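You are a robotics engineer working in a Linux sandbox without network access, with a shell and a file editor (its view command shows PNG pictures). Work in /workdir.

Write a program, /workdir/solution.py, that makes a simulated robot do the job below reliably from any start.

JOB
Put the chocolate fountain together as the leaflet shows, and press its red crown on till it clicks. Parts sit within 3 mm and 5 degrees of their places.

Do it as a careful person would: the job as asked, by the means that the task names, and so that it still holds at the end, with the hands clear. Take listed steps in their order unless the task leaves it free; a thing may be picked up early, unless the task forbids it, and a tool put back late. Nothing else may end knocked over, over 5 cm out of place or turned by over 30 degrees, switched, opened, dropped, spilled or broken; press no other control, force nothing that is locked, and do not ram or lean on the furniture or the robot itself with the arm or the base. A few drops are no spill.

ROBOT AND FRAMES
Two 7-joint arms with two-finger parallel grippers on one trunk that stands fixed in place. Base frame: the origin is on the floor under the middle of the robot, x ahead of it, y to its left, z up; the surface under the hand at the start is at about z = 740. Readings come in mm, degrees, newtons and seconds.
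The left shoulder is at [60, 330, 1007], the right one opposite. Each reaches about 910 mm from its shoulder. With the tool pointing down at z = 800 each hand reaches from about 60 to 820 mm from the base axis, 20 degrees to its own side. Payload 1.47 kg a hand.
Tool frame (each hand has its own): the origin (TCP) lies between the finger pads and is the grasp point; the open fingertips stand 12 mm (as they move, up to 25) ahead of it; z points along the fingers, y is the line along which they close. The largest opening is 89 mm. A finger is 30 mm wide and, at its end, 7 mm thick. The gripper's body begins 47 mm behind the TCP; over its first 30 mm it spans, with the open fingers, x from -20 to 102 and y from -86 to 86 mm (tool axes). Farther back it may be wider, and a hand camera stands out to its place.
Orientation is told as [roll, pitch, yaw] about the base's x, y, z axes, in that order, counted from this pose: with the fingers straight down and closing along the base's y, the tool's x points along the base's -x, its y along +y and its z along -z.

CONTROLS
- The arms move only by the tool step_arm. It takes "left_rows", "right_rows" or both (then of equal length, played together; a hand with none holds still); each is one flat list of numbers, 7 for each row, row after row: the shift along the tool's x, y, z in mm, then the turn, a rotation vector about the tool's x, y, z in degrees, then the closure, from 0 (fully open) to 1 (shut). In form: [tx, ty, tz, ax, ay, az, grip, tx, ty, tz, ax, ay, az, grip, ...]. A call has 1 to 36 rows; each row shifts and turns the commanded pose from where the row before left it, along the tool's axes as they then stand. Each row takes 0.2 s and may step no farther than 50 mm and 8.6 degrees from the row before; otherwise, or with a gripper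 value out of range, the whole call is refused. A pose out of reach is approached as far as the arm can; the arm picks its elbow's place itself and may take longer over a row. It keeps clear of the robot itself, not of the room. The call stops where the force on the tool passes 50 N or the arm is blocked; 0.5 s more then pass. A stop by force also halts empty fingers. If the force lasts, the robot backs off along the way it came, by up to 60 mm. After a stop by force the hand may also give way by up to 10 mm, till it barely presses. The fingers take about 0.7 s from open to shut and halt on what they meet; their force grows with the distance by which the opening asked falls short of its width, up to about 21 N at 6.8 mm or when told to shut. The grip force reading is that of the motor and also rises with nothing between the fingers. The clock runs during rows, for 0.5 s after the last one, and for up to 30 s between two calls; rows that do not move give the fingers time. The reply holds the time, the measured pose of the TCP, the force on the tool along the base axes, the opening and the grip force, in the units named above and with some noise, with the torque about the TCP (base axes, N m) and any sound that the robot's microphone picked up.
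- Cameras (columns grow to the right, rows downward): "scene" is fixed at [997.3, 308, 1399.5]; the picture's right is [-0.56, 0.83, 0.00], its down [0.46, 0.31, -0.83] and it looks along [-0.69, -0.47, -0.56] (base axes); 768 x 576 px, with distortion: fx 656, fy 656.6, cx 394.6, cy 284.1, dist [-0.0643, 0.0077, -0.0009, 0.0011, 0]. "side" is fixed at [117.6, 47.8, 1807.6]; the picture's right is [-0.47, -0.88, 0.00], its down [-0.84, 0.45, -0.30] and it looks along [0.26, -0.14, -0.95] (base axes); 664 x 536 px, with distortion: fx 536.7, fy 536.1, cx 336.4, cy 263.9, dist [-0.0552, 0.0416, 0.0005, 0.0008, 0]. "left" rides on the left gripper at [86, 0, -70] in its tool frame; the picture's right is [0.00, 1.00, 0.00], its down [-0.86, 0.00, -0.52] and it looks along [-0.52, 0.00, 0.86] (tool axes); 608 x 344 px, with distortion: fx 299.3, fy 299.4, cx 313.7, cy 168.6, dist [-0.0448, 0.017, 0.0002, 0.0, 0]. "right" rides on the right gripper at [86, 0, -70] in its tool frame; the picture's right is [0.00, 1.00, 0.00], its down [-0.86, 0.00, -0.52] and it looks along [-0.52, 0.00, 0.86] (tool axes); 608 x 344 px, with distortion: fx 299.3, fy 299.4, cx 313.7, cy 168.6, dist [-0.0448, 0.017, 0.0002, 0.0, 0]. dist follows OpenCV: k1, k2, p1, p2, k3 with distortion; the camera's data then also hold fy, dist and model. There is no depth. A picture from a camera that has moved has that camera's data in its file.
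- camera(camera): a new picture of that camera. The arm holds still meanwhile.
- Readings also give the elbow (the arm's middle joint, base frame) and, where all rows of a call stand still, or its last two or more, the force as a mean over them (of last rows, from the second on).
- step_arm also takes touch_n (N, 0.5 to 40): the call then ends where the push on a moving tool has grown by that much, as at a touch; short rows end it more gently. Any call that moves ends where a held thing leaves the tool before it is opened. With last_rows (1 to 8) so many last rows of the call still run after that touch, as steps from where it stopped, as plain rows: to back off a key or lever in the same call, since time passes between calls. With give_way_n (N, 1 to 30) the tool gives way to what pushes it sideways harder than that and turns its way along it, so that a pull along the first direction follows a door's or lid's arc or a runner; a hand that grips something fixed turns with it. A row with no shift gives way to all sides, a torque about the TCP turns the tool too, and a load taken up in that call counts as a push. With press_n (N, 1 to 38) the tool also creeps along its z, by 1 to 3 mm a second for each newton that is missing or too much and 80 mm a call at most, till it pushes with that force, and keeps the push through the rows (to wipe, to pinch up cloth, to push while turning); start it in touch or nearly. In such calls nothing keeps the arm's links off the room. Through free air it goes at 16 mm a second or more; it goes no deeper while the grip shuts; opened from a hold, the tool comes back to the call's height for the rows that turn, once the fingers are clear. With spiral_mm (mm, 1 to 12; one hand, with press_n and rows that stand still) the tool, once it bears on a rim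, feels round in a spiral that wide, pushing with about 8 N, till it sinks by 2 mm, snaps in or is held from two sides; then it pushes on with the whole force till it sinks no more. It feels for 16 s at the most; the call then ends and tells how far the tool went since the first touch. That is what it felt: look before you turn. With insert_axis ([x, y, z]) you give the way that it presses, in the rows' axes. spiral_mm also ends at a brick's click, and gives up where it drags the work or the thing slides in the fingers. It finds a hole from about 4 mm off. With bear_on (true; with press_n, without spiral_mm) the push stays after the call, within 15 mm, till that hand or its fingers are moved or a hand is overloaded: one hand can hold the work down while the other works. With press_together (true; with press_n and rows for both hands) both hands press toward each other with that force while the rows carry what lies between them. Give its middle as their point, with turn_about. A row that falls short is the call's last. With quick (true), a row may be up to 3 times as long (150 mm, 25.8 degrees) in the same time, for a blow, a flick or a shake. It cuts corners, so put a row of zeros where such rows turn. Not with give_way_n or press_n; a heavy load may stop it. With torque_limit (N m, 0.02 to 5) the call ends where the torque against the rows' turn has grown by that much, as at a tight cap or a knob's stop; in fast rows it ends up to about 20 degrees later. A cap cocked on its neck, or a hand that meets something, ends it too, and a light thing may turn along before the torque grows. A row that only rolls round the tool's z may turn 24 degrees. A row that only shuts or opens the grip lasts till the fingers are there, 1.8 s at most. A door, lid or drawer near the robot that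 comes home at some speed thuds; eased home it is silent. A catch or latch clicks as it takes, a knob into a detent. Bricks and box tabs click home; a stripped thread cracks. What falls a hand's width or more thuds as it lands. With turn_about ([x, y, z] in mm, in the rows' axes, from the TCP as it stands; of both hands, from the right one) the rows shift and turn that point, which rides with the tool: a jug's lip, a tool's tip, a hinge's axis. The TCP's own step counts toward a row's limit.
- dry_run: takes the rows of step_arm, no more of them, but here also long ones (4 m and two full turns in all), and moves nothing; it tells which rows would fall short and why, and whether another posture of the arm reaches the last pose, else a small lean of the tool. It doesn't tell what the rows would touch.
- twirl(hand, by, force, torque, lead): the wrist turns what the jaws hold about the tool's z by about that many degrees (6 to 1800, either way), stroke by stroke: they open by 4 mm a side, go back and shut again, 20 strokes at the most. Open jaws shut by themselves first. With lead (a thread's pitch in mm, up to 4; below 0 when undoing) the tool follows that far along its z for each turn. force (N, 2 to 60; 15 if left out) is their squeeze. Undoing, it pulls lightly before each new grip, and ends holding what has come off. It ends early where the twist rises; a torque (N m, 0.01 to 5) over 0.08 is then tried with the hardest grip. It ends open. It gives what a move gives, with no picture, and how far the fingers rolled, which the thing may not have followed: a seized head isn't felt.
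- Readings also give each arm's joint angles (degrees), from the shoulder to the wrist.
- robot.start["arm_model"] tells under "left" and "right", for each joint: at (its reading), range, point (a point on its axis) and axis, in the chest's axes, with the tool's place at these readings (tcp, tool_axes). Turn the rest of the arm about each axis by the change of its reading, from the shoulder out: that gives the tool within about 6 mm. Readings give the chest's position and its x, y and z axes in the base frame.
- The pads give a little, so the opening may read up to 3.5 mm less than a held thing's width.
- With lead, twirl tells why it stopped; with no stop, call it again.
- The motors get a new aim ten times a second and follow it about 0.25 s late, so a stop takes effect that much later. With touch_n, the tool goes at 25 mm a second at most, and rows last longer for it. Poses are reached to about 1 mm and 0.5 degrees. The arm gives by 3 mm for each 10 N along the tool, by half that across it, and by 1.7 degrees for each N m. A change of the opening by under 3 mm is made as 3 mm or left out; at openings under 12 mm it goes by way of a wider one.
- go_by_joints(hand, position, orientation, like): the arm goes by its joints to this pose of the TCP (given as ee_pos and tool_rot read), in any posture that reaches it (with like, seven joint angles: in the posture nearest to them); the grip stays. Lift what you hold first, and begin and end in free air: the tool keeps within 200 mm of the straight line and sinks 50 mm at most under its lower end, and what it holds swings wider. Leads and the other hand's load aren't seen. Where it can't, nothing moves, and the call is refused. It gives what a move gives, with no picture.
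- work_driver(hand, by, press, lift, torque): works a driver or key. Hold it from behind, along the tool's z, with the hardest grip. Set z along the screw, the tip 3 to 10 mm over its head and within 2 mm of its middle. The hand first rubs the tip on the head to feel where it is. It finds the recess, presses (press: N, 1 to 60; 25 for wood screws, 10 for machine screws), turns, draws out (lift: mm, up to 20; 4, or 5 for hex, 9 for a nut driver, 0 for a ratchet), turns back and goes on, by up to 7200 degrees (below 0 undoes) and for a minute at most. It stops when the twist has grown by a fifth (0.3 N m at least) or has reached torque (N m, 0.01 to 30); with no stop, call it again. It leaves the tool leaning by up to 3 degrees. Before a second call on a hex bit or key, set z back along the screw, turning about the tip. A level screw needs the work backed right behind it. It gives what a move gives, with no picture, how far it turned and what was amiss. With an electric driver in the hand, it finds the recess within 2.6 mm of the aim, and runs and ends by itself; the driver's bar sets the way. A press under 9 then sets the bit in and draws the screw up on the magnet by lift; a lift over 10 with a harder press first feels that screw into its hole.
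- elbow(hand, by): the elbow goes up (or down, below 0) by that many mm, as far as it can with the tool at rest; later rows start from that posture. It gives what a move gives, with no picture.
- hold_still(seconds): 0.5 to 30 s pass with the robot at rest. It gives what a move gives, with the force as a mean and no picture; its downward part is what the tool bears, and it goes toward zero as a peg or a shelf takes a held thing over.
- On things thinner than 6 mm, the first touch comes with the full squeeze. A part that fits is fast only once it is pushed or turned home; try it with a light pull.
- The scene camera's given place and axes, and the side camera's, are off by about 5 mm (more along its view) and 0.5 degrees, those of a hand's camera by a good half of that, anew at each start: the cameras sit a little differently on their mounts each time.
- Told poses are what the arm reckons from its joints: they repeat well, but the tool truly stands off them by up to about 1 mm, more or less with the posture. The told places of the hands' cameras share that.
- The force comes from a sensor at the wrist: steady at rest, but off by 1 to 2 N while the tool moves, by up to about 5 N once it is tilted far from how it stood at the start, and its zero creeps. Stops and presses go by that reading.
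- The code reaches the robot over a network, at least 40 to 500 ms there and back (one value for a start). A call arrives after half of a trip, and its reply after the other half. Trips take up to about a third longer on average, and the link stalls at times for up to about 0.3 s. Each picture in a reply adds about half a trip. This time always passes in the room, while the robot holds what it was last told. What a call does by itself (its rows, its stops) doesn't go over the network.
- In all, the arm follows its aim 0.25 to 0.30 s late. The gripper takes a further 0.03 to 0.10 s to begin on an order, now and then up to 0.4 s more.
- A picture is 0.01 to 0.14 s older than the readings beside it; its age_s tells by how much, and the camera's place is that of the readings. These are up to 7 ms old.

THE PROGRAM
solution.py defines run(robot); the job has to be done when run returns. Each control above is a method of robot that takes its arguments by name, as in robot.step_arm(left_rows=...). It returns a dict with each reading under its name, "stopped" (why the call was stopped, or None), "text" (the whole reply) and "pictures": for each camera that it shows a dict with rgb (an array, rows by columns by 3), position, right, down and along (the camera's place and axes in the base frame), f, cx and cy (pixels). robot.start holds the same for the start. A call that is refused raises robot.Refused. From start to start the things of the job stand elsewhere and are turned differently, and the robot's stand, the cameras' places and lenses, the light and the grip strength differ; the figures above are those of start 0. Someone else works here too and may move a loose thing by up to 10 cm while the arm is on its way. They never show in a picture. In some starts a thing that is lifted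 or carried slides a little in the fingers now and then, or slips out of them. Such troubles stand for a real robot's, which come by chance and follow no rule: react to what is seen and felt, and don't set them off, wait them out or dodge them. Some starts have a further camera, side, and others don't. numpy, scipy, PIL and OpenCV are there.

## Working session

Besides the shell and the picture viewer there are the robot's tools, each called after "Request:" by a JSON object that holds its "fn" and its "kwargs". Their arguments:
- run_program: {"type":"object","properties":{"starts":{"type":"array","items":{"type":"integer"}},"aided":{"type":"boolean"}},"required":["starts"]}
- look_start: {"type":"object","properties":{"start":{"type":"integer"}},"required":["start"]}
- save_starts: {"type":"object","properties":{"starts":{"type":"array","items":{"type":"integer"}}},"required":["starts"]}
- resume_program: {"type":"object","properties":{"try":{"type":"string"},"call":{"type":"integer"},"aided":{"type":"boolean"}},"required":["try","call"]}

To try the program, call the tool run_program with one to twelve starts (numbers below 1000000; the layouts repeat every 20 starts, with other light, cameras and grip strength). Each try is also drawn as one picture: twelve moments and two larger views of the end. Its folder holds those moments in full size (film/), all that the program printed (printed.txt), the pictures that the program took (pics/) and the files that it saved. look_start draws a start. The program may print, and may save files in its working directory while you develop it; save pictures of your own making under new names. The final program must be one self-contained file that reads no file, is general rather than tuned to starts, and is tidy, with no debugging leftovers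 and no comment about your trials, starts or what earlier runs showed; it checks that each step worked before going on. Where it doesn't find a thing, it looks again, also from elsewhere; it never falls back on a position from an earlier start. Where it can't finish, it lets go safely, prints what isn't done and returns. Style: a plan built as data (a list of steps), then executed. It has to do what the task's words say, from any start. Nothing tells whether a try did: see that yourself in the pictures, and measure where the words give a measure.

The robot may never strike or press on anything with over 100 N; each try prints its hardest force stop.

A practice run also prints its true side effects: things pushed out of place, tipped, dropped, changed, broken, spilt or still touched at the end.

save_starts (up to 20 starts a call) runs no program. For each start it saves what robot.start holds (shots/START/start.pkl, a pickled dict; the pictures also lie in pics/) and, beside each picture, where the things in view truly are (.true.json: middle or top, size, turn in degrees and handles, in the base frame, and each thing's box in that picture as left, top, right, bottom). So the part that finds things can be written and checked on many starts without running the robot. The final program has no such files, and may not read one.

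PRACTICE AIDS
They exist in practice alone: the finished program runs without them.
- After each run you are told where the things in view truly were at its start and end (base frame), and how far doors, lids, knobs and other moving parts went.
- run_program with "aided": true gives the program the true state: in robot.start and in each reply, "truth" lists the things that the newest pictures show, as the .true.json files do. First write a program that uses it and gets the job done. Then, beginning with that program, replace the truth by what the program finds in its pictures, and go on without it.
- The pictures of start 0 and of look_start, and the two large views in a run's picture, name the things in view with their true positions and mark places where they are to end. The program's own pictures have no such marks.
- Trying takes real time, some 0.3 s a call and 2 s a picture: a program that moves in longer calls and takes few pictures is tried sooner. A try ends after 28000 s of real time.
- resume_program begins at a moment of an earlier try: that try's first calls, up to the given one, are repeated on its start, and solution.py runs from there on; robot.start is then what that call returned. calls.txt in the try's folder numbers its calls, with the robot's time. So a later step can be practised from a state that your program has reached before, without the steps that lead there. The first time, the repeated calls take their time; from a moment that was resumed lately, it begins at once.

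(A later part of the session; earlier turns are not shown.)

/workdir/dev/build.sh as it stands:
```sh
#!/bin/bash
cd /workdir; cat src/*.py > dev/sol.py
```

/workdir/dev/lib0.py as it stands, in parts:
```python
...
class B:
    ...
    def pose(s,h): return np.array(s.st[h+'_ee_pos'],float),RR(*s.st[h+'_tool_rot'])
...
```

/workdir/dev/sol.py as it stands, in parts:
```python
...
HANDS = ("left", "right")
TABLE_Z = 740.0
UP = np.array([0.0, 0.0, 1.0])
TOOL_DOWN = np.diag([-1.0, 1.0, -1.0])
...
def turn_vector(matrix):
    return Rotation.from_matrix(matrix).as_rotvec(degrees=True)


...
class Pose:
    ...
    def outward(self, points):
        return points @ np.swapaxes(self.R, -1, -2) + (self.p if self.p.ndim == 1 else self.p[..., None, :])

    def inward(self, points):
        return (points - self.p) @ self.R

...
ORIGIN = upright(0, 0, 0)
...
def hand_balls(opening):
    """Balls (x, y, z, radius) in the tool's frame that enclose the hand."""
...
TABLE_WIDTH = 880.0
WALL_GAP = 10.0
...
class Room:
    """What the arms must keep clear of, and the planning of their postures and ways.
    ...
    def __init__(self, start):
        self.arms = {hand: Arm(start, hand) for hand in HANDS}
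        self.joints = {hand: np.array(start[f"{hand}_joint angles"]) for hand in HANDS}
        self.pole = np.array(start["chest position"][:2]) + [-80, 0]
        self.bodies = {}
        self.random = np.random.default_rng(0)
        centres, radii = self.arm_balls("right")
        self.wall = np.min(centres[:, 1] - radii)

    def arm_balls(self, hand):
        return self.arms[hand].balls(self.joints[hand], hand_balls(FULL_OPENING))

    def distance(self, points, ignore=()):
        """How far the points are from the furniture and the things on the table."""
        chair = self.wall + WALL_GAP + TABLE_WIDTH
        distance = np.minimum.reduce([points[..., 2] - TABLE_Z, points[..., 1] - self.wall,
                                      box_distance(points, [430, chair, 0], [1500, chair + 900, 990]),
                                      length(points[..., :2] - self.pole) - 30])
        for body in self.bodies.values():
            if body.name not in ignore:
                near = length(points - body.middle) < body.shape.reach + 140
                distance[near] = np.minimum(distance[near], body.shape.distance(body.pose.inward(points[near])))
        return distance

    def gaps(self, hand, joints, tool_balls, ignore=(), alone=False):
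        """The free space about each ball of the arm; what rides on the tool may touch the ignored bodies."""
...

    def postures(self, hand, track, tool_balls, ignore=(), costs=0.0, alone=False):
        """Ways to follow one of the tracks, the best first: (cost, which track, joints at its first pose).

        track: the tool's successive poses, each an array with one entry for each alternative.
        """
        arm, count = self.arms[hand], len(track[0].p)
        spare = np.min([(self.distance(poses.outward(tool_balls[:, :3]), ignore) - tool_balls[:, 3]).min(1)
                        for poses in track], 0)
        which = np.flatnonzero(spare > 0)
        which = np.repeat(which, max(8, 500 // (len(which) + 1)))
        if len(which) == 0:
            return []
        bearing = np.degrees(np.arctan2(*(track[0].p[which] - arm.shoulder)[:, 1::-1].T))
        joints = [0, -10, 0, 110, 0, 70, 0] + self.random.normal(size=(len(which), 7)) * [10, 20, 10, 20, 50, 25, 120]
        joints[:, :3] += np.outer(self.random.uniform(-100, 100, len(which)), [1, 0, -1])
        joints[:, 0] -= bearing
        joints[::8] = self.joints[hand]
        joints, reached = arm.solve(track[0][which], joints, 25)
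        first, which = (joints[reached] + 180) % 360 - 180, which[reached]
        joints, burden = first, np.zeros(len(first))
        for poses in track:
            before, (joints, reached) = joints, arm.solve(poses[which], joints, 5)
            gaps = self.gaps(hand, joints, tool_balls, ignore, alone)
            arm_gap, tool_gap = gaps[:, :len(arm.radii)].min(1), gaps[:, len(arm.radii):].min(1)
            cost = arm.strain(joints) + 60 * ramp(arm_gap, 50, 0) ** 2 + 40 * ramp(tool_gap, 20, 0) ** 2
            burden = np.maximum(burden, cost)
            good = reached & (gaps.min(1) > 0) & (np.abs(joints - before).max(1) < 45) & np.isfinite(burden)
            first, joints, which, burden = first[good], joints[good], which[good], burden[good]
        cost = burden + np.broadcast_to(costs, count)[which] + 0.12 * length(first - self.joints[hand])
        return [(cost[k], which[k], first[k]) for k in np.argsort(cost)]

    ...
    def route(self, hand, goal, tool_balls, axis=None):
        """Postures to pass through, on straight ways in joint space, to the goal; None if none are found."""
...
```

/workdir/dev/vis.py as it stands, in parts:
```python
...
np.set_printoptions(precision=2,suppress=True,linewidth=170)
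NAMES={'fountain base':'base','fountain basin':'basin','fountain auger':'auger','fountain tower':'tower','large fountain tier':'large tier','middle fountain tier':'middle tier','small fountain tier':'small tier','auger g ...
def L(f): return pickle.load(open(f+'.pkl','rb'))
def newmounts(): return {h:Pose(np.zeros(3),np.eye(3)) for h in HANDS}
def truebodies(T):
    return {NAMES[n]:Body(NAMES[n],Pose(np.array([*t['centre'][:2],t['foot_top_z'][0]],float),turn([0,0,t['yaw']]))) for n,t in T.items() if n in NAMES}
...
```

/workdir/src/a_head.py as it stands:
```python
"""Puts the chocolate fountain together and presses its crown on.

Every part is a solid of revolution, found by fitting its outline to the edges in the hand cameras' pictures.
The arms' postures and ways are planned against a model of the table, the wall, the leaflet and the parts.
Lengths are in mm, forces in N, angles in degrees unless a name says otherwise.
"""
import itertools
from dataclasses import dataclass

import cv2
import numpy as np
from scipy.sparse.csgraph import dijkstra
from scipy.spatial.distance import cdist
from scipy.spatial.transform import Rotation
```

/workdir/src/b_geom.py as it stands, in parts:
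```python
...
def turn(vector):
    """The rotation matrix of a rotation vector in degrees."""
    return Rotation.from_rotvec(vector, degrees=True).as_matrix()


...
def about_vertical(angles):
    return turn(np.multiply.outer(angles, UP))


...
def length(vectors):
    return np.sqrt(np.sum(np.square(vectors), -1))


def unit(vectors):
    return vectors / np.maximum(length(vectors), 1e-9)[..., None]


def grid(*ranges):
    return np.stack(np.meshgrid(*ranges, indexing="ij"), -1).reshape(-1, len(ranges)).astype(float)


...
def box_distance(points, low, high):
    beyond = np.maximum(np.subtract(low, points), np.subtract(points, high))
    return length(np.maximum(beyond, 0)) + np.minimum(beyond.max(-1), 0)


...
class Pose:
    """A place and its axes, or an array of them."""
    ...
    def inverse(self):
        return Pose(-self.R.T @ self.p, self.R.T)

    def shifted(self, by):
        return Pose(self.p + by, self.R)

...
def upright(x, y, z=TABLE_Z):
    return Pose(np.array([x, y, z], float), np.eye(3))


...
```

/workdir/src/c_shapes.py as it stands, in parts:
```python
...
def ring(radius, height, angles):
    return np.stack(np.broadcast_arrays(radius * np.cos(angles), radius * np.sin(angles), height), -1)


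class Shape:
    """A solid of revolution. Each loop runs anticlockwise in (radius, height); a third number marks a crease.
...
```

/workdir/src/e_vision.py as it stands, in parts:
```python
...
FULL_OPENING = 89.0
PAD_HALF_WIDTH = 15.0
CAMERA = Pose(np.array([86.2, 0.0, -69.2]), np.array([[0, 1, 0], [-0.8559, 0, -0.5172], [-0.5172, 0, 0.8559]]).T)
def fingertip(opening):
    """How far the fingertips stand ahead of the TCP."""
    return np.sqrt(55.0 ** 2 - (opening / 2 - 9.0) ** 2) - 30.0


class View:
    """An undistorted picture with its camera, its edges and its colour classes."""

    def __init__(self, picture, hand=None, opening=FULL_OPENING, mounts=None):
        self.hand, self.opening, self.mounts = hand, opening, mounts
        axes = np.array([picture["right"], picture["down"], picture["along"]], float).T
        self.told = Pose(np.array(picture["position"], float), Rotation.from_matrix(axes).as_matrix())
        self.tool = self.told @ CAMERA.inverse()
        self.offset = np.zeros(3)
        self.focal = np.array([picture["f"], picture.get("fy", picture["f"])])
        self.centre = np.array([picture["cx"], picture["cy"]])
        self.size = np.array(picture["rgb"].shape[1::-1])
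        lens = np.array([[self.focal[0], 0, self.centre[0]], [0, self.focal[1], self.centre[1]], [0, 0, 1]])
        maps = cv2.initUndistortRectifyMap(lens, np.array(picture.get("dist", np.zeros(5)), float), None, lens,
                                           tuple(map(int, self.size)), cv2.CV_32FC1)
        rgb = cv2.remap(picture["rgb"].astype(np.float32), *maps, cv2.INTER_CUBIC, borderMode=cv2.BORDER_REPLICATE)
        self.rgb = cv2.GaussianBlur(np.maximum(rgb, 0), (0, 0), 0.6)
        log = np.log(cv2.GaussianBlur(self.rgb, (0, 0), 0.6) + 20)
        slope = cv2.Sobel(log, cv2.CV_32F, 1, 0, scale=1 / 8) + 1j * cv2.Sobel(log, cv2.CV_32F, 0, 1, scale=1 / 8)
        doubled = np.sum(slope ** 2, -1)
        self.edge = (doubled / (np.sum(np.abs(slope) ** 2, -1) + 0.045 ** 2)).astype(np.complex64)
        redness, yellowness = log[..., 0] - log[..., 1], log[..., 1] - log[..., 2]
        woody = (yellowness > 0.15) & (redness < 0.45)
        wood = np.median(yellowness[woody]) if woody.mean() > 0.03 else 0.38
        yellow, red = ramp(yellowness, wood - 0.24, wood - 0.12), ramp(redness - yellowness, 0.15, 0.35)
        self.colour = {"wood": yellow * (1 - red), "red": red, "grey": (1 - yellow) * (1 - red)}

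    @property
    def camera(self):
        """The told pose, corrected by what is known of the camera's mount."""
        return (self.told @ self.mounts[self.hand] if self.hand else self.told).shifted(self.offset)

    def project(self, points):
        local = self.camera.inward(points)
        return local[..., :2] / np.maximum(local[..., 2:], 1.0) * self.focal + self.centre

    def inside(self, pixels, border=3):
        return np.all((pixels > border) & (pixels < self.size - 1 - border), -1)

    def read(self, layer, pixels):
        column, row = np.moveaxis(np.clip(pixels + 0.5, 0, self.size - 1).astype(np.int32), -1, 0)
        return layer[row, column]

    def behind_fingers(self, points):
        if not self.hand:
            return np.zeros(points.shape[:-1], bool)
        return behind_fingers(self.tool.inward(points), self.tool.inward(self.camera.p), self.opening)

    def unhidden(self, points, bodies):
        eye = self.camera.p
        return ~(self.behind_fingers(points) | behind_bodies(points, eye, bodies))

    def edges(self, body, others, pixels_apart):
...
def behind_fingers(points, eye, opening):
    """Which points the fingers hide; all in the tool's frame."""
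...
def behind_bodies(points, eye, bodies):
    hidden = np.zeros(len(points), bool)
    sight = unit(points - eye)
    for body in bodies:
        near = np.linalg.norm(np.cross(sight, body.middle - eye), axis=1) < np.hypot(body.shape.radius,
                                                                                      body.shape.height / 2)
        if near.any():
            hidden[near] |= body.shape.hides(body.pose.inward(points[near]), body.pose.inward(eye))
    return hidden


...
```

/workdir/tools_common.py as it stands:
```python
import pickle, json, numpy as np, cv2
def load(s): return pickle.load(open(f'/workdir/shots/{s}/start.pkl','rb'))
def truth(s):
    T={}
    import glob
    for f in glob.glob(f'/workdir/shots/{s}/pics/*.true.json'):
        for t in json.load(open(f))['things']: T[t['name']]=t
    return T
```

View /tmp/a.png

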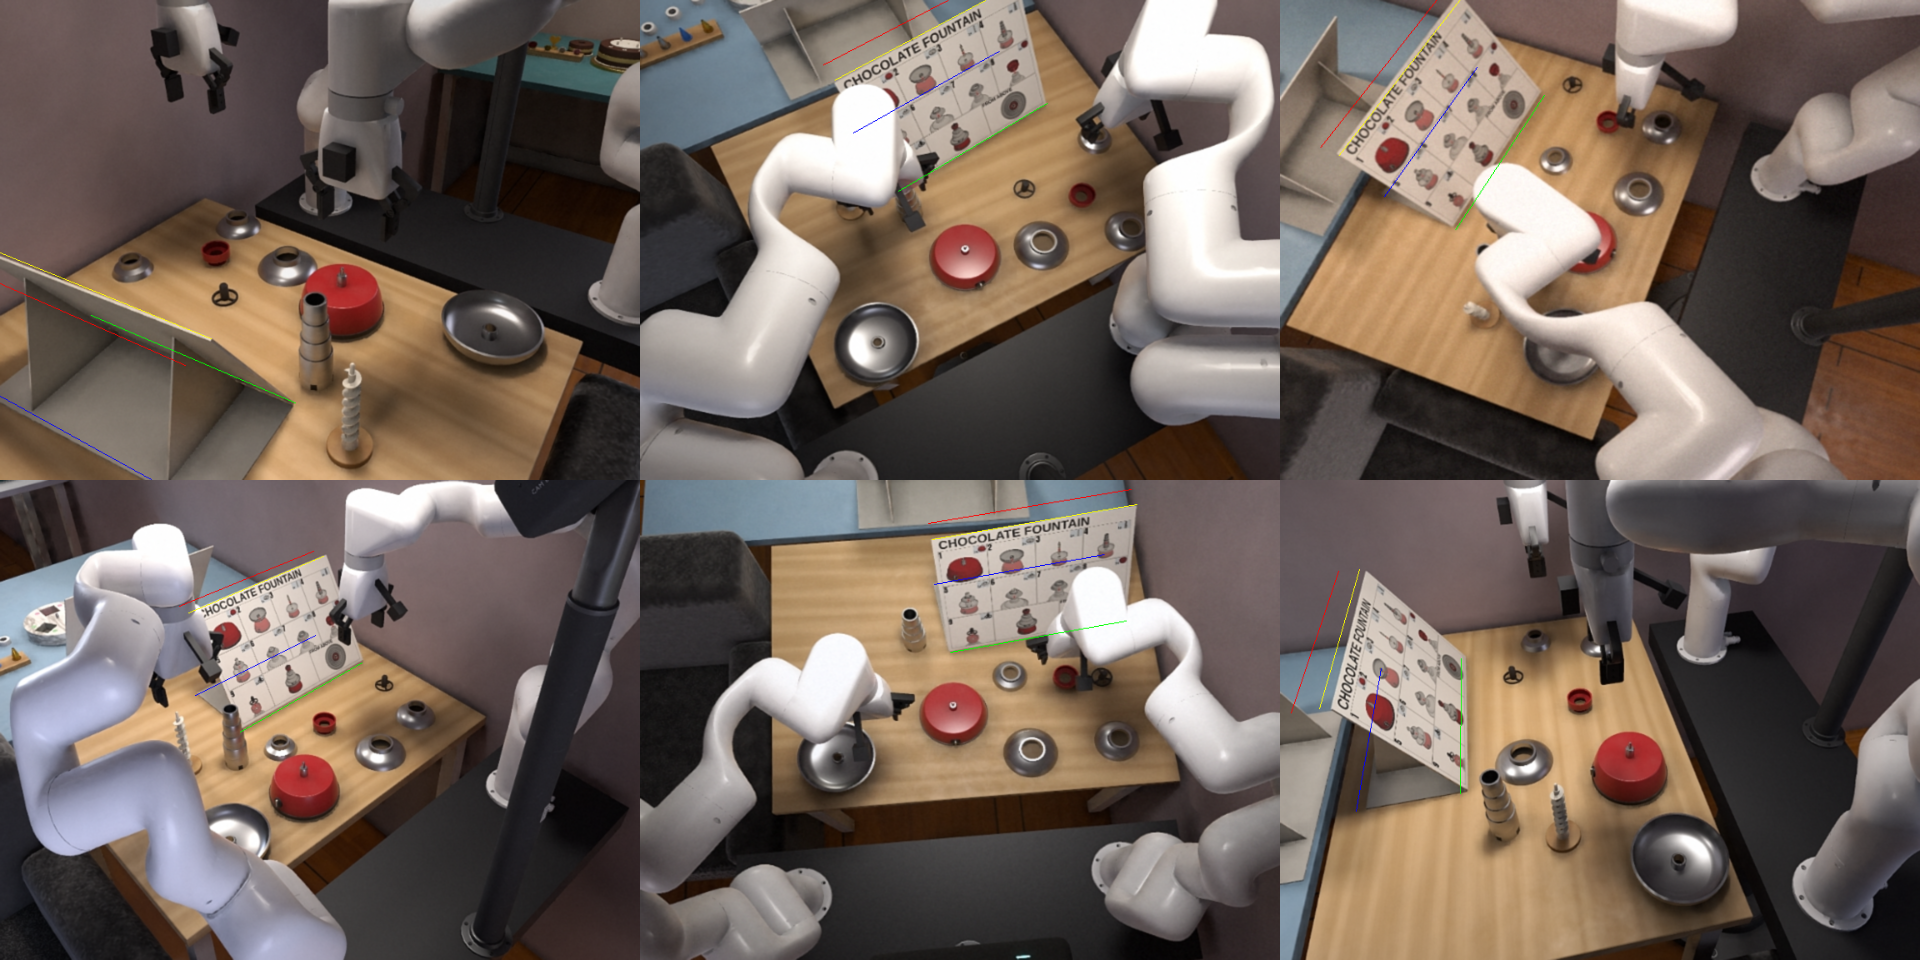

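```bash
cd /workdir; cat > src/d_parts.py <<'E'

class Board:
    """The leaflet on its stand, which leans back from a front edge on the table; used like a Shape."""

    colour, radius, height, reach = "grey", 232.0, 265.0, 267.0
    foot, rise, across = np.array([-96.5, 0, 0]), np.array([152.5, 0, 265]), np.array([0, 210.0, 0])
    normal = unit(np.cross(rise, across))

    def spots(self, shares):
        return self.foot + np.outer(shares[:, 0], self.rise) + np.outer(shares[:, 1], self.across)

    def edges(self, eye, spacing):
        ends, sides = grid([0, 1], np.linspace(-1, 1, 40)), grid(np.linspace(0, 1, 30), [-1, 1])
        points = self.spots(np.vstack([ends, sides]))
        tangents = unit(np.repeat([self.across, self.rise], [len(ends), len(sides)], 0))
        return points, tangents, points + unit(eye - points)

    def skin(self, eye):
        points = self.spots(grid(np.linspace(0.03, 0.97, 9), np.linspace(-0.97, 0.97, 12)))
        return points + unit(eye - points)

    def hides(self, points, eye):
        sight = eye - points
        t = (self.foot - points) @ self.normal / (sight @ self.normal + 1e-9)
        met = points + t[:, None] * sight
        return (t > 0) & (t < 1) & (np.abs(met[:, 1]) < self.across[1]) & (met[:, 2] > 0) & (met[:, 2] < self.height)

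    def distance(self, points):
        corner = self.across - self.foot
        return np.maximum((points - self.foot) @ self.normal, box_distance(points, -corner, corner + self.height * UP))


C = "crease"
SHAPES = {
    "leaflet": Board(),
    "base": Shape("red", [[(0, 0), (75.7, 0, C), (75.7, 5.4, C), (74, 5.6), (69.5, 39.3), (61.5, 63, C), (8.4, 63, C),
                           (8.4, 83), (7, 84.5, C), (2.8, 84.5), (2.8, 97.5), (1.8, 99), (0, 99)]],
                  [(88, 0, 42), (69, 42, 63), (8.4, 63, 85), (3, 85, 99)]),
    "basin": Shape("grey", [[(10.5, 0), (58, 0), (72, 9), (79.9, 25.6), (80, 37, C), (76.7, 37, C), (76.7, 25.6),
                             (70, 11), (57, 4), (12.4, 4, C), (12.4, 19.2), (10.5, 21.7, C), (9.3, 21.7, C), (9.3, 1.3)]],
                   [(72, 0, 10), (80, 10, 37)]),
    "auger": Shape("grey", [[(3.5, 0), (11.8, 0, C), (11.8, 4), (7.5, 16), (5, 16), (5, 139), (3, 139), (3, 152),
                             (1.5, 154), (0, 154), (0, 14), (3.5, 14)]],
                   [(12, 0, 139), (3, 139, 154)], helix=(11.8, 12, 138, 17.5)),
    "tower": Shape("grey", [[(14, 0), (25.1, 0, C), (25.1, 60, C), (22.4, 60, C), (22.4, 94, C), (19.5, 94, C),
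                             (19.5, 128, C), (16.6, 128, C), (16.6, 160, C), (13.2, 160, C), (13.2, 1)]],
                   [(25.5, 0, 60), (22.5, 60, 94), (19.5, 94, 128), (16.6, 128, 160)]),
    "large tier": Shape("grey", [[(59, 0, C), (56.3, 6.8), (46.2, 16.2), (27.6, 22.1, C), (27.6, 34, C), (23.1, 34, C),
                                  (23.1, 20.6, C), (43, 14), (53, 6), (56, 0)]],
                        [(60, 0, 12), (48, 12, 21), (28, 21, 34)]),
    "middle tier": Shape("grey", [[(49.2, 0, C), (46.1, 6.6), (38.1, 15), (24.6, 19, C), (24.6, 31, C), (20.1, 31, C),
                                   (20.1, 17.7, C), (35, 12), (43, 6), (46, 0)]],
                         [(50, 0, 11), (40, 11, 18), (25, 18, 31)]),
    "small tier": Shape("grey", [[(39.3, 0, C), (33.5, 11.4, C), (21.7, 16.3, C), (21.7, 28, C), (17.1, 28, C),
                                  (17.1, 14.9, C), (31, 8), (36, 0)]],
                        [(40, 0, 12), (22, 12, 28)]),
    "crown": Shape("red", [[(18, 0), (19.6, 0, C), (19.6, 9.8, C), (27.6, 13.2, C), (27.6, 30, C), (24.8, 30, C),
                            (24.8, 15, C), (13, 15, C), (13, 12), (17, 12), (17, 1)]],
                   [(20, 0, 10), (28, 10, 30)]),
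    "guide": Shape("grey", [[(20, 0, C), (23.8, 0, C), (23.8, 3.8, C), (20, 3.8, C)],
                            [(4, 0), (7.8, 0), (7.8, 31.5), (5.9, 33, C), (0, 33), (0, 20), (4, 20)]],
                   [(24, 0, 4), (8, 4, 33)]),
    "peg": Shape("wood", [[(0, 0), (31.8, 0, C), (31.8, 9.7, C), (0, 9.7)]], [(32, 0, 10), (3, 10, 24)]),
}


class Body:
    """A thing and where it is; the pose's origin is the middle of its bottom."""

    def __init__(self, name, pose):
        self.name, self.shape, self.pose = name, SHAPES[name], pose

    @property
    def middle(self):
        return self.pose.p + self.pose.axis * self.shape.height / 2

    @property
    def top(self):
        return self.pose.p + self.pose.axis * self.shape.height


E
python3 - <<'E'
s=open('/workdir/src/c_shapes.py').read()
s=s.rstrip('\n')+'''

    def balls(self):
        """Balls (x, y, z, radius) that roughly enclose it."""
        size = min(self.radius, self.height / 2)
        centres = np.outer(np.linspace(size, self.height - size, int(self.height / size)), UP)
        if self.radius > size:
            around = np.linspace(0, 2 * np.pi, int(4 * self.radius / size), endpoint=False)
            centres = np.vstack([centres[:1], ring(self.radius - size, size, around)])
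        return np.column_stack([centres, np.full(len(centres), size + 3)])

'''
open('/workdir/src/c_shapes.py','w').write(s)
s=open('/workdir/src/e_vision.py').read()
s=s.replace('''        near = np.linalg.norm(np.cross(sight, body.middle - eye), axis=1) < np.hypot(body.shape.radius,
                                                                                      body.shape.height / 2)''','''        near = length(np.cross(sight, body.middle - eye)) < body.shape.reach''')
open('/workdir/src/e_vision.py','w').write(s)
E
cat > src/g_plan.py <<'E'


# -------------------------------------------------------------------------------------------------------- plan

@dataclass(frozen=True)
class Grasp:
    tilt: float
    cost: float = 0.0
    short: float = 0.0


@dataclass(frozen=True)
class Step:
    part: str
    entry: float
    seat: float
    width: float
    floor: float
    grasps: tuple

    def held(self, grasp):
        """The part's pose in the tool's frame."""
        sine, cosine = np.sin(np.radians(grasp.tilt)), np.cos(np.radians(grasp.tilt))
        up, ahead = np.array([-sine, 0, -cosine]), np.array([-cosine, 0, sine])
        corner = np.array([PAD_HALF_WIDTH, 0, fingertip(self.width)])
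        inset = PAD_HALF_WIDTH * (1 - grasp.tilt / 45) ** 2
        return Pose(corner + inset * ahead - self.floor * up, np.array([ahead, np.cross(up, ahead), up]).T)

    @property
    def opening(self):
        return min(self.width + 26, FULL_OPENING)


ANY_TILT = (Grasp(0), Grasp(15, 25), Grasp(30, 50), Grasp(45, 90))
PLAN = [
    Step("basin", 99, 62, 25, 7, ANY_TILT[:3]),
    Step("auger", 99, 84, 23.5, 114, ANY_TILT),
    Step("tower", 238, 66, 33.4, 130, ANY_TILT),
    Step("large tier", 238, 107, 53.6, 23, (Grasp(45), Grasp(0, 200, 42), Grasp(20, 220, 40))),
    Step("middle tier", 238, 143, 48, 20, (Grasp(0, 0, 8), Grasp(15, 25, 7), Grasp(30, 40), Grasp(45, 80))),
    Step("small tier", 238, 178, 43.5, 17, ANY_TILT),
    Step("crown", 238, 214, 55.5, 14, ANY_TILT),
    Step("guide", 244, 230, 15.6, 18, ANY_TILT),
]
E
cat > dev/t_reach.py <<'E'
from vis import *
from tools_common import *
import time
def find_wall(views):
    ys=np.arange(-900,-330,2.); xs=np.arange(300,900,10.)
    P=grid(ys,xs,[TABLE_Z])[:,[1,0,2]]; ev=np.zeros(len(ys))
    for v in views:
        u=v.project(P); ok=(v.inside(u)&~v.behind_fingers(P)).reshape(len(ys),-1); w=v.read(v.colour['wood'],u).reshape(len(ys),-1)
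        k=np.r_[np.ones(15),-np.ones(15)]/15
        from scipy.ndimage import convolve1d, minimum_filter1d
        ev+=np.sum(convolve1d(w,k,axis=0)*minimum_filter1d(ok,30,axis=0),1)
    return ys[ev.argmax()],ev.max()
AZ=np.arange(0,360,15.)
def world(s):
    d=load(s); T=truth(s); r=Room(d); B=truebodies(T)
    if 'fountain leaflet' in T: t=T['fountain leaflet']; B['leaflet']=Body('leaflet',Pose(np.array([*t['centre'][:2],740.]),turn([0,0,t['yaw']+90])))
    r.bodies=B; w0=r.wall
    y,e=find_wall([View(p,c if c in HANDS else None,89,newmounts()) for c,p in d['pictures'].items()]); r.wall=y-10
    return r,w0,e
if __name__=='__main__':
  for s in map(int,sys.argv[1:]):
    r,w0,e=world(s); B=r.bodies; print('start',s,'wall',r.wall,'arm',round(w0),'ev',round(e,1),'base',B['base'].pose.p); t0=time.time()
    F=B['base'].pose.p; stack=['base']
    for st in PLAN:
        out=[]
        for h in HANDS:
            if (B[st.part].pose.p[1]>60 and h=='right') or (B[st.part].pose.p[1]<-280 and h=='left'): continue
            for g in st.grasps:
                def tool(p): return Pose(np.tile(p,(len(AZ),1)),about_vertical(AZ))@st.held(g).inverse()
                G=tool(B[st.part].pose.p); balls=hand_balls(st.opening)
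                a=r.postures(h,[G.shifted(-100*G.axis),G,G.shifted(60*UP)],balls,[st.part],alone=True)
                S=tool(F+UP*(st.seat+g.short)); A=tool(F+UP*(st.entry+25))
                b=r.postures(h,[A,S],balls,stack,alone=True)
                out.append(f"{h[0]}{g.tilt}:{round(a[0][0]) if a else '-'}/{round(b[0][0]) if b else '-'}")
        print('  ',st.part.ljust(11),B[st.part].pose.p[:2],' '.join(out))
        B[st.part].pose=upright(F[0],F[1],740+st.seat); stack.append(st.part)
    print('  time',round(time.time()-t0))
E
bash dev/build.sh; cd dev; export OMP_NUM_THREADS=1; (python3 t_reach.py 0 2 7 > /tmp/r1.txt 2>&1 &) ; python3 t_reach.py 8 14 17 > /tmp/r2.txt 2>&1; sleep 5; cat /tmp/r1.txt /tmp/r2.txt
```

```text
start 0 wall -598.0 arm -456 ev 102.0 base [365. -89. 740.]
   basin       [281. 154.] l0:35/3 l15:24/6 l30:23/10
   auger       [594.  72.] l0:4/1 l15:3/4 l30:7/7 l45:11/10
   tower       [518. -37.] l0:3/14 l15:3/3 l30:7/4 l45:13/7 r0:9/5 r15:7/5 r30:9/6 r45:13/10
   large tier  [ 315. -249.] l45:30/9 l0:12/1 l20:9/4 r45:22/11 r0:26/4 r20:18/6
   middle tier [ 256. -432.] r0:72/4 r15:34/5 r30:21/8 r45:31/11
   small tier  [ 492. -500.] r0:12/4 r15:27/6 r30:25/8 r45:27/11
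   crown       [ 375. -384.] r0:7/4 r15:13/6 r30:19/8 r45:26/11
   guide       [ 455. -288.] r0:8/4 r15:12/5 r30:13/8 r45:20/11
  time 8
start 2 wall -502.0 arm -510 ev 101.2 base [432.  -3. 740.]
   basin       [418. 217.] l0:18/4 l15:21/7 l30:22/11
   auger       [634. 237.] l0:4/2 l15:4/4 l30:8/7 l45:12/11
   tower       [738. 177.] l0:-/8 l15:15/2 l30:6/4 l45:11/8
   large tier  [ 405. -175.] l45:15/10 l0:10/2 l20:10/4 r45:23/12 r0:10/5 r20:18/4
   middle tier [ 379. -327.] r0:18/5 r15:19/4 r30:18/7 r45:17/12
   small tier  [ 633. -355.] r0:8/5 r15:7/4 r30:11/7 r45:17/11
   crown       [ 614. -221.] l0:-/2 l15:-/3 l30:33/6 l45:28/10 r0:7/5 r15:6/4 r30:12/8 r45:22/11
   guide       [ 533. -196.] l0:52/2 l15:19/3 l30:14/6 l45:14/10 r0:5/5 r15:9/4 r30:19/7 r45:27/11
  time 8
start 7 wall -504.0 arm -505 ev 73.7 base [424. -12. 740.]
   basin       [372. 227.] l0:26/3 l15:21/6 l30:22/11
   auger       [559. 220.] l0:3/2 l15:4/3 l30:9/7 l45:12/11
   tower       [573. 105.] l0:4/9 l15:3/3 l30:8/5 l45:13/7
   large tier  [ 351. -177.] l45:16/10 l0:8/3 l20:9/3 r45:23/11 r0:14/6 r20:14/5
   middle tier [ 360. -371.] r0:18/6 r15:17/4 r30:18/7 r45:17/11
   small tier  [ 563. -193.] l0:-/2 l15:19/2 l30:14/6 l45:19/10 r0:6/6 r15:9/4 r30:15/7 r45:20/11
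   crown       [ 482. -329.] r0:17/6 r15:14/4 r30:15/6 r45:22/11
   guide       [ 606. -412.] r0:21/6 r15:11/4 r30:13/6 r45:16/11
  time 7
start 8 wall -506.0 arm -511 ev 78.3 base [628.   3. 740.]
   basin       [516. 228.] l0:20/21 l15:20/8 l30:22/9
   auger       [706. 231.] l0:34/39 l15:7/11 l30:8/7 l45:12/11
   tower       [766. 145.] l0:-/- l15:37/80 l30:9/16 l45:14/9
   large tier  [ 561. -266.] l45:15/10 l0:-/- l20:41/11 r45:16/13 r0:8/- r20:11/14
   middle tier [ 497. -426.] r0:32/- r15:17/21 r30:14/10 r45:16/13
   small tier  [ 709. -135.] l0:-/- l15:-/17 l30:-/7 l45:-/10 r0:33/- r15:16/21 r30:31/9 r45:30/13
   crown       [ 595. -137.] l0:-/52 l15:43/16 l30:37/7 l45:29/10 r0:29/- r15:29/20 r30:28/10 r45:33/12
   guide       [ 685. -320.] r0:13/- r15:9/23 r30:12/10 r45:16/12
  time 7
start 14 wall -504.0 arm -503 ev 99.2 base [405.   4. 740.]
   basin       [379. 253.] l0:28/4 l15:22/7 l30:22/11
   auger       [571. 225.] l0:3/2 l15:4/4 l30:9/7 l45:12/11
   tower       [610. 121.] l0:6/5 l15:4/3 l30:8/4 l45:12/8
   large tier  [ 338. -171.] l45:16/10 l0:6/2 l20:8/4 r45:22/11 r0:13/6 r20:14/5
   middle tier [ 361. -359.] r0:18/6 r15:18/4 r30:18/8 r45:17/12
   small tier  [ 562. -267.] l0:-/2 l15:-/3 l30:17/6 l45:14/10 r0:6/6 r15:9/4 r30:14/8 r45:18/11
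   crown       [552.   0.] l0:25/2 l15:28/3 l30:31/6 l45:34/10 r0:25/6 r15:30/4 r30:33/6 r45:34/11
   guide       [ 543. -146.] l0:29/3 l15:17/3 l30:18/6 l45:14/10 r0:6/6 r15:11/4 r30:21/6 r45:27/10
  time 9
start 17 wall -552.0 arm -557 ev 80.9 base [332.  22. 740.]
   basin       [294. 229.] l0:41/5 l15:32/8 l30:25/11
   auger       [481. 134.] l0:3/3 l15:5/5 l30:9/8 l45:12/11
   tower       [583.  96.] l0:5/2 l15:5/2 l30:8/4 l45:12/7
   large tier  [537. -56.] l45:14/10 l0:6/2 l20:11/5 r45:27/12 r0:8/5 r20:12/6
   middle tier [ 313. -403.] r0:33/5 r15:24/5 r30:17/8 r45:17/12
   small tier  [ 474. -449.] r0:16/5 r15:13/5 r30:14/8 r45:16/13
   crown       [ 398. -193.] l0:7/2 l15:8/4 l30:12/7 l45:20/10 r0:9/5 r15:13/5 r30:16/8 r45:25/12
   guide       [ 541. -323.] r0:7/5 r15:10/5 r30:13/8 r45:15/11
  time 8
```

```bash
cd /workdir; cat > src/h_motion.py <<'E'


# ------------------------------------------------------------------------------------------------------ motion

BEARINGS = np.arange(0.0, 360.0, 15.0)


class Setback(Exception):
    """Something that didn't work, and can be tried afresh."""


class Motion:
    """The robot's readings, moves and pictures."""

    def __init__(self, robot):
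        self.robot, self.state, self.room = robot, dict(robot.start), Room(robot.start)
        self.closure = {hand: float(np.clip(1 - self.opening(hand) / FULL_OPENING, 0, 1)) for hand in HANDS}
        self.mounts = dict.fromkeys(HANDS, ORIGIN)
        self.load = dict.fromkeys(HANDS)
        self.clicks = 0

    def call(self, control, **arguments):
        """Runs a control; returns why it was stopped, if it was."""
        reply = getattr(self.robot, control)(**arguments)
        self.state.update(reply)
        self.room.joints = {hand: np.array(self.state[f"{hand}_joint angles"]) for hand in HANDS}
        self.clicks += bool(re.search(r"heard:.*(snap|click)", reply["text"]))
        return reply["stopped"]

    def tool(self, hand):
        R = Rotation.from_euler("xyz", self.state[f"{hand}_tool_rot"], degrees=True).as_matrix()
        return Pose(np.array(self.state[f"{hand}_ee_pos"], float), R @ TOOL_DOWN)

    def opening(self, hand):
        return self.state[f"{hand}_gripper_width"]

    def force(self, hand):
        return np.array(self.state[f"{hand}_contact_force"], float)

    def view(self, camera):
        """The newest picture of a camera."""
        picture, arms = self.state["pictures"][camera], [self.room.arm_balls(hand) for hand in HANDS if hand != camera]
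        if camera in HANDS:
            return View(picture, arms, camera, self.tool(camera).p, self.opening(camera), self.mounts)
        return View(picture, arms)

    def look(self, camera):
        self.call("camera", camera=camera)
        return self.view(camera)

    def play(self, hand, rows, **options):
        flat = [float(number) for row in rows for number in (*row, self.closure[hand])]
        return self.call("step_arm", **{f"{hand}_rows": flat}, **options)

    def grip(self, hand, opening):
        self.closure[hand] = float(np.clip(1 - opening / FULL_OPENING, 0, 1))
        self.play(hand, np.zeros((2, 6)))

    def move(self, hand, goal, stride=20.0, **options):
        """Moves the tool on a straight line."""
        way = self.tool(hand).inverse() @ goal
        twist = turn_vector(way.R)
        count = int(np.clip(max(length(way.p) / stride, length(twist) / 5) + 1, 1, 36))
        shifts = way.p @ turn(np.outer(np.arange(count), twist / count)) / count
        return self.play(hand, np.hstack([shifts, np.tile(twist / count, (count, 1))]), **options)

    def tool_balls(self, hand):
        balls, load = hand_balls(self.opening(hand)), self.load[hand]
        if load is None:
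            return balls
        carried = load.shape.balls()
        return np.vstack([balls, np.column_stack([load.pose.outward(carried[:, :3]), carried[:, 3]])])

    def travel(self, hand, choices, goals):
        """Goes by the joints to one of the goals, in the best posture that can be reached; returns which goal."""
        arm, load = self.room.arms[hand], self.load[hand]
        for _, which, posture in choices[:3] + choices[3:60:8]:
            way = self.room.route(hand, posture, self.tool_balls(hand), load and load.pose.axis)
            if way is None:
                continue
            stops = []
            for start, end in zip([self.room.joints[hand]] + way, way):
                stops += list(np.linspace(start, end, int(np.abs(end - start).max() / 60) + 2)[1:])
            try:
                for joints in stops:
                    pose = goals[which] if joints is stops[-1] else arm.tool(joints)
                    angles = Rotation.from_matrix(pose.R @ TOOL_DOWN).as_euler("xyz", degrees=True)
                    stopped = self.call("go_by_joints", hand=hand, position=pose.p.tolist(),
                                        orientation=angles.tolist(), like=joints.tolist())
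                    if stopped:
                        raise Setback(f"the {hand} arm was {stopped}")
            except self.robot.Refused:
                continue
            return which
        raise Setback(f"the {hand} arm finds no free way")

    def look_at(self, hand, point, distance, bearing=None, tilt=0.0):
        """Takes a picture of a point from about that distance, bearing and tilt of the tool."""
        bearings, tilts, distances = grid(BEARINGS, [0, 15, 30, 45], [distance, 1.2 * distance]).T
        R = about_vertical(bearings) @ turn(np.outer(tilts, [0, -1, 0])) @ TOOL_DOWN
        goals = Pose(point - R @ CAMERA.p - distances[:, None] * (R @ CAMERA.axis), R)
        costs = np.abs(tilts - tilt) + 100 * (distances / distance - 1)
        if bearing is not None:
            costs += np.abs((bearings - bearing + 180) % 360 - 180)
        self.travel(hand, self.room.postures(hand, [goals], self.tool_balls(hand), costs=costs, margin=20), goals)
        return self.look(hand)
E
python3 - <<'E'
def sub(f,a,b,n=1):
    s=open(f).read(); assert a in s,(f,a); open(f,'w').write(s.replace(a,b) if n==0 else s.replace(a,b,n))
f='/workdir/src/a_head.py'; sub(f,"import itertools\n","import re\n"); sub(f,"from scipy.sparse","from scipy import ndimage\nfrom scipy.sparse")
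f='/workdir/src/e_vision.py'
sub(f,'''    def __init__(self, picture, hand=None, opening=FULL_OPENING, mounts=None):
        self.hand, self.opening, self.mounts = hand, opening, mounts
''','''    def __init__(self, picture, arms, hand=None, tcp=None, opening=None, mounts=None):
        self.hand, self.opening, self.mounts = hand, opening, mounts
        self.arm_centres, self.arm_radii = (np.concatenate(column) for column in zip(*arms))
''')
sub(f,'''        self.tool = self.told @ CAMERA.inverse()
''','''        if hand:
            self.tool = Pose(tcp, self.told.R @ Rotation.from_matrix(CAMERA.R).as_matrix().T)
            self.told.p = self.tool.outward(CAMERA.p)
''')
sub(f,'''    def behind_fingers(self, points):
        if not self.hand:
            return np.zeros(points.shape[:-1], bool)
        return behind_fingers(self.tool.inward(points), self.tool.inward(self.camera.p), self.opening)

    def unhidden(self, points, bodies):
        eye = self.camera.p
        return ~(self.behind_fingers(points) | behind_bodies(points, eye, bodies))
''','''    def robot_mask(self):
        """For each pixel, how far away the robot's own arms or fingers cover it."""
        depth = np.full(self.size[::-1], 1e5, np.float32)
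        local = self.camera.inward(self.arm_centres)
        for k in np.argsort(-local[:, 2]):
            if local[k, 2] > self.arm_radii[k] and length(local[k, :2]) < 3 * local[k, 2]:
                radius = self.focal[0] * self.arm_radii[k] / local[k, 2]
                cv2.circle(depth, self.project(self.arm_centres[k]).astype(int).tolist(), int(radius), local[k, 2], -1)
        return depth

    def behind_robot(self, points):
        hidden = self.camera.inward(points)[..., 2] > self.read(self.covered, self.project(points))
        if self.hand:
            hidden |= behind_fingers(self.tool.inward(points), self.tool.inward(self.camera.p), self.opening)
        return hidden

    def unhidden(self, points, bodies):
        return ~(self.behind_robot(points) | behind_bodies(points, self.camera.p, bodies))
''')
sub(f,'''"grey": (1 - yellow) * (1 - red)}
''','''"grey": (1 - yellow) * (1 - red)}
        self.covered = self.robot_mask()
''')
f='/workdir/src/f_arms.py'
sub(f,"ignore=(), costs=0.0, alone=False)","ignore=(), costs=0.0, margin=0.0, alone=False)")
sub(f,"""        which = np.flatnonzero(spare > 0)
        which = np.repeat(which, max(8, 500 // (len(which) + 1)))
""","""        costs = np.broadcast_to(costs, count)
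        which = np.array([k for k in np.argsort(costs, kind="stable") if spare[k] > margin][:72], int)
        which = np.repeat(which, max(10, 500 // (len(which) + 1)))
""")
sub(f,"np.broadcast_to(costs, count)[which]","costs[which]")
sub(f,"(gaps.min(1) > 0)","(arm_gap > 0) & (tool_gap > margin)")
sub(f,"self.bodies = {}\n","self.bodies, self.floor = {}, TABLE_Z\n")
sub(f,"points[..., 2] - TABLE_Z, points","points[..., 2] - np.where(points[..., 0] > 200, self.floor, TABLE_Z),\n                                      points")
E
cat > dev/s1.py <<'E'

def find_wall(views):
    ys, xs = np.arange(-900, -330, 2.0), np.arange(300, 900, 10.0)
    points = grid(ys, xs, [TABLE_Z])[:, [1, 0, 2]].reshape(len(ys), len(xs), 3)
    evidence = np.zeros(len(ys))
    for view in views:
        pixels = view.project(points)
        seen = ndimage.minimum_filter1d(view.inside(pixels) & ~view.behind_robot(points), 30, axis=0)
        step = ndimage.convolve1d(view.read(view.colour["wood"], pixels), np.repeat([1, -1], 15) / 15, axis=0)
        evidence += np.sum(step * seen, 1)
    return ys[evidence.argmax()] - WALL_GAP, evidence.max()

def run(robot):
    import pickle
    m=Motion(robot); room=m.room; log=[]
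    def keep(c): log.append((c,{k:v for k,v in m.state.items() if k!='truth'}))
    for c in robot.start['pictures']: keep(c)
    room.wall,e=find_wall([m.view(c) for c in robot.start['pictures']]); print('wall',room.wall,e)
    room.floor=TABLE_Z+250; mid=room.wall+WALL_GAP+TABLE_WIDTH/2
    for hand,side in (('left',1),('right',-1)):
        for x,y,b,d in ((480,260,90,440),(480,230,0,460),(500,60,-90,440)):
            m.look_at(hand,np.array([x,mid+side*y,TABLE_Z]),d,side*b); keep(hand)
            print(hand,m.state[hand+'_ee_pos'],m.state[hand+'_tool_rot'],m.state[hand+'_joint angles'],m.state['clock'])
    pickle.dump((log,robot.start.get('truth')),open('survey.pkl','wb'))
E
cat > dev/mk2.sh <<'E'
#!/bin/bash
cd /workdir; cat src/*.py > dev/sol.py; cat dev/sol.py "$@" > solution.py
E
bash dev/mk2.sh dev/s1.py
```

```text
(no output)
```

Request:
{"fn": "run_program", "kwargs": {"starts": [27,23], "aided": true}}

```text
start 27: the program ran to its end; ended at 29 s after 22 calls; force stops 0; side effects: none; picture: runs/010_start27/film.png
truly, at the start (base frame, mm): fountain base middle [424.0, -12.0, 789.0], turned -94.0 degrees; fountain basin middle [372.0, 227.0, 758.0], turned -70.0 degrees; fountain auger middle [559.0, 220.0, 827.0], turned -74.0 degrees; fountain tower middle [573.0, 105.0, 820.0], turned 92.0 degrees; large fountain tier middle [351.0, -177.0, 757.0], turned -89.0 degrees; middle fountain tier middle [360.0, -371.0, 755.0], turned -34.0 degrees; small fountain tier middle [563.0, -193.0, 754.0], turned -26.0 degrees; auger guide middle [606.0, -412.0, 756.0], turned 82.0 degrees; fountain crown middle [482.0, -329.0, 755.0], turned -9.0 degrees; drying peg middle [559.0, 220.0, 752.0], turned -74.0 degrees; fountain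 leaflet middle [788.0, -167.0, 873.0], turned -96.0 degrees
truly, at the end (base frame, mm): fountain base middle [424.0, -12.0, 789.0], turned -94.0 degrees; fountain basin middle [372.0, 227.0, 758.0], turned -70.0 degrees; fountain auger middle [559.0, 220.0, 827.0], turned -74.0 degrees; fountain tower middle [573.0, 105.0, 820.0], turned 92.0 degrees; large fountain tier middle [351.0, -177.0, 757.0], turned -89.0 degrees; middle fountain tier middle [360.0, -371.0, 755.0], turned -34.0 degrees; small fountain tier middle [563.0, -193.0, 754.0], turned -26.0 degrees; auger guide middle [606.0, -412.0, 756.0], turned 82.0 degrees; fountain crown middle [482.0, -329.0, 755.0], turned -9.0 degrees; drying peg middle [559.0, 220.0, 752.0], turned -74.0 degrees; fountain leaflet middle [788.0, -167.0, 873.0], turned -96.0 degrees
wall -496.0 92.00577163696289
left [479.6, 72.2, 1047.5] [-0.1, 0.1, 90.0] [19.1, 2.5, 12.7, 100.8, -0.5, 76.6, -58.1] 3.7
left [328.2, 184.3, 1063.8] [0.0, 0.0, 0.0] [76.8, -43.2, -32.7, 130.5, -21.8, 87.9, -127.5] 6.9
left [499.8, 155.2, 1047.6] [0.2, 0.1, -90.1] [50.9, -1.5, -28.7, 105.2, -0.9, 76.0, 112.3] 15.0
right [479.7, -164.8, 1047.2] [-0.1, -0.2, -90.1] [23.8, -5.4, -2.1, 109.7, -0.4, 75.8, -68.1] 18.6
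right [348.3, -200.3, 1064.0] [-0.1, 0.2, -30.0] [-1.8, -34.0, 19.1, 129.7, 10.7, 83.2, -137.2] 21.9
right [500.3, -247.7, 1046.6] [0.0, -0.1, 89.8] [-89.1, -50.2, 68.1, 106.9, 45.8, 95.0, 64.1] 29.2

start 23: the program ran to its end; ended at 32 s after 23 calls; force stops 0; side effects: none; picture: runs/010_start23/film.png
truly, at the start (base frame, mm): fountain base middle [496.0, -67.0, 789.0], turned -86.0 degrees; fountain basin middle [404.0, 151.0, 758.0], turned 60.0 degrees; fountain auger middle [640.0, 90.0, 827.0], turned -52.0 degrees; fountain tower middle [648.0, -188.0, 820.0], turned 66.0 degrees; large fountain tier middle [402.0, -260.0, 757.0], turned -82.0 degrees; middle fountain tier middle [425.0, -428.0, 755.0], turned -86.0 degrees; small fountain tier middle [551.0, -211.0, 754.0], turned -94.0 degrees; auger guide middle [547.0, -473.0, 756.0], turned 140.0 degrees; fountain crown middle [578.0, -326.0, 755.0], turned 99.0 degrees; drying peg middle [640.0, 90.0, 752.0], turned -52.0 degrees
truly, at the end (base frame, mm): fountain base middle [496.0, -67.0, 789.0], turned -86.0 degrees; fountain basin middle [404.0, 151.0, 758.0], turned 60.0 degrees; fountain auger middle [640.0, 90.0, 827.0], turned -52.0 degrees; fountain tower middle [648.0, -188.0, 820.0], turned 66.0 degrees; large fountain tier middle [402.0, -260.0, 757.0], turned -82.0 degrees; middle fountain tier middle [425.0, -428.0, 755.0], turned -86.0 degrees; small fountain tier middle [551.0, -211.0, 754.0], turned -94.0 degrees; auger guide middle [547.0, -473.0, 756.0], turned 140.0 degrees; fountain crown middle [578.0, -326.0, 755.0], turned 99.0 degrees; drying peg middle [640.0, 90.0, 752.0], turned -52.0 degrees; fountain leaflet middle [832.0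, -175.0, 873.0], turned -80.0 degrees
wall -550.0 102.3006420135498
left [479.7, 18.6, 1047.7] [0.1, 0.2, 89.8] [16.6, 9.2, 21.8, 93.2, -3.2, 78.3, -51.3] 3.9
left [328.1, 129.9, 1064.2] [0.0, -0.2, 0.1] [22.6, -28.9, 10.9, 127.5, 5.2, 80.8, -148.6] 7.9
left [500.4, 101.7, 1047.3] [0.0, 0.2, -89.9] [19.0, 3.4, 8.7, 99.8, -0.7, 77.0, 118.0] 17.4
right [480.5, -218.9, 1047.4] [-0.1, 0.1, -90.0] [26.4, -8.7, -10.8, 113.0, -1.5, 75.7, -73.9] 20.9
right [328.5, -329.8, 1064.2] [0.0, 0.1, -0.2] [-93.5, -80.0, 38.5, 130.0, 44.2, 118.6, 119.6] 28.4
right [500.1, -300.9, 1047.3] [0.1, 0.1, 89.8] [-95.3, -51.8, 66.6, 107.9, 46.4, 96.1, 56.3] 31.5
```

```bash
cd /workdir; sed -i "/print(hand,m.state/d" dev/s1.py; bash dev/mk2.sh dev/s1.py
```

```text
(no output)
```

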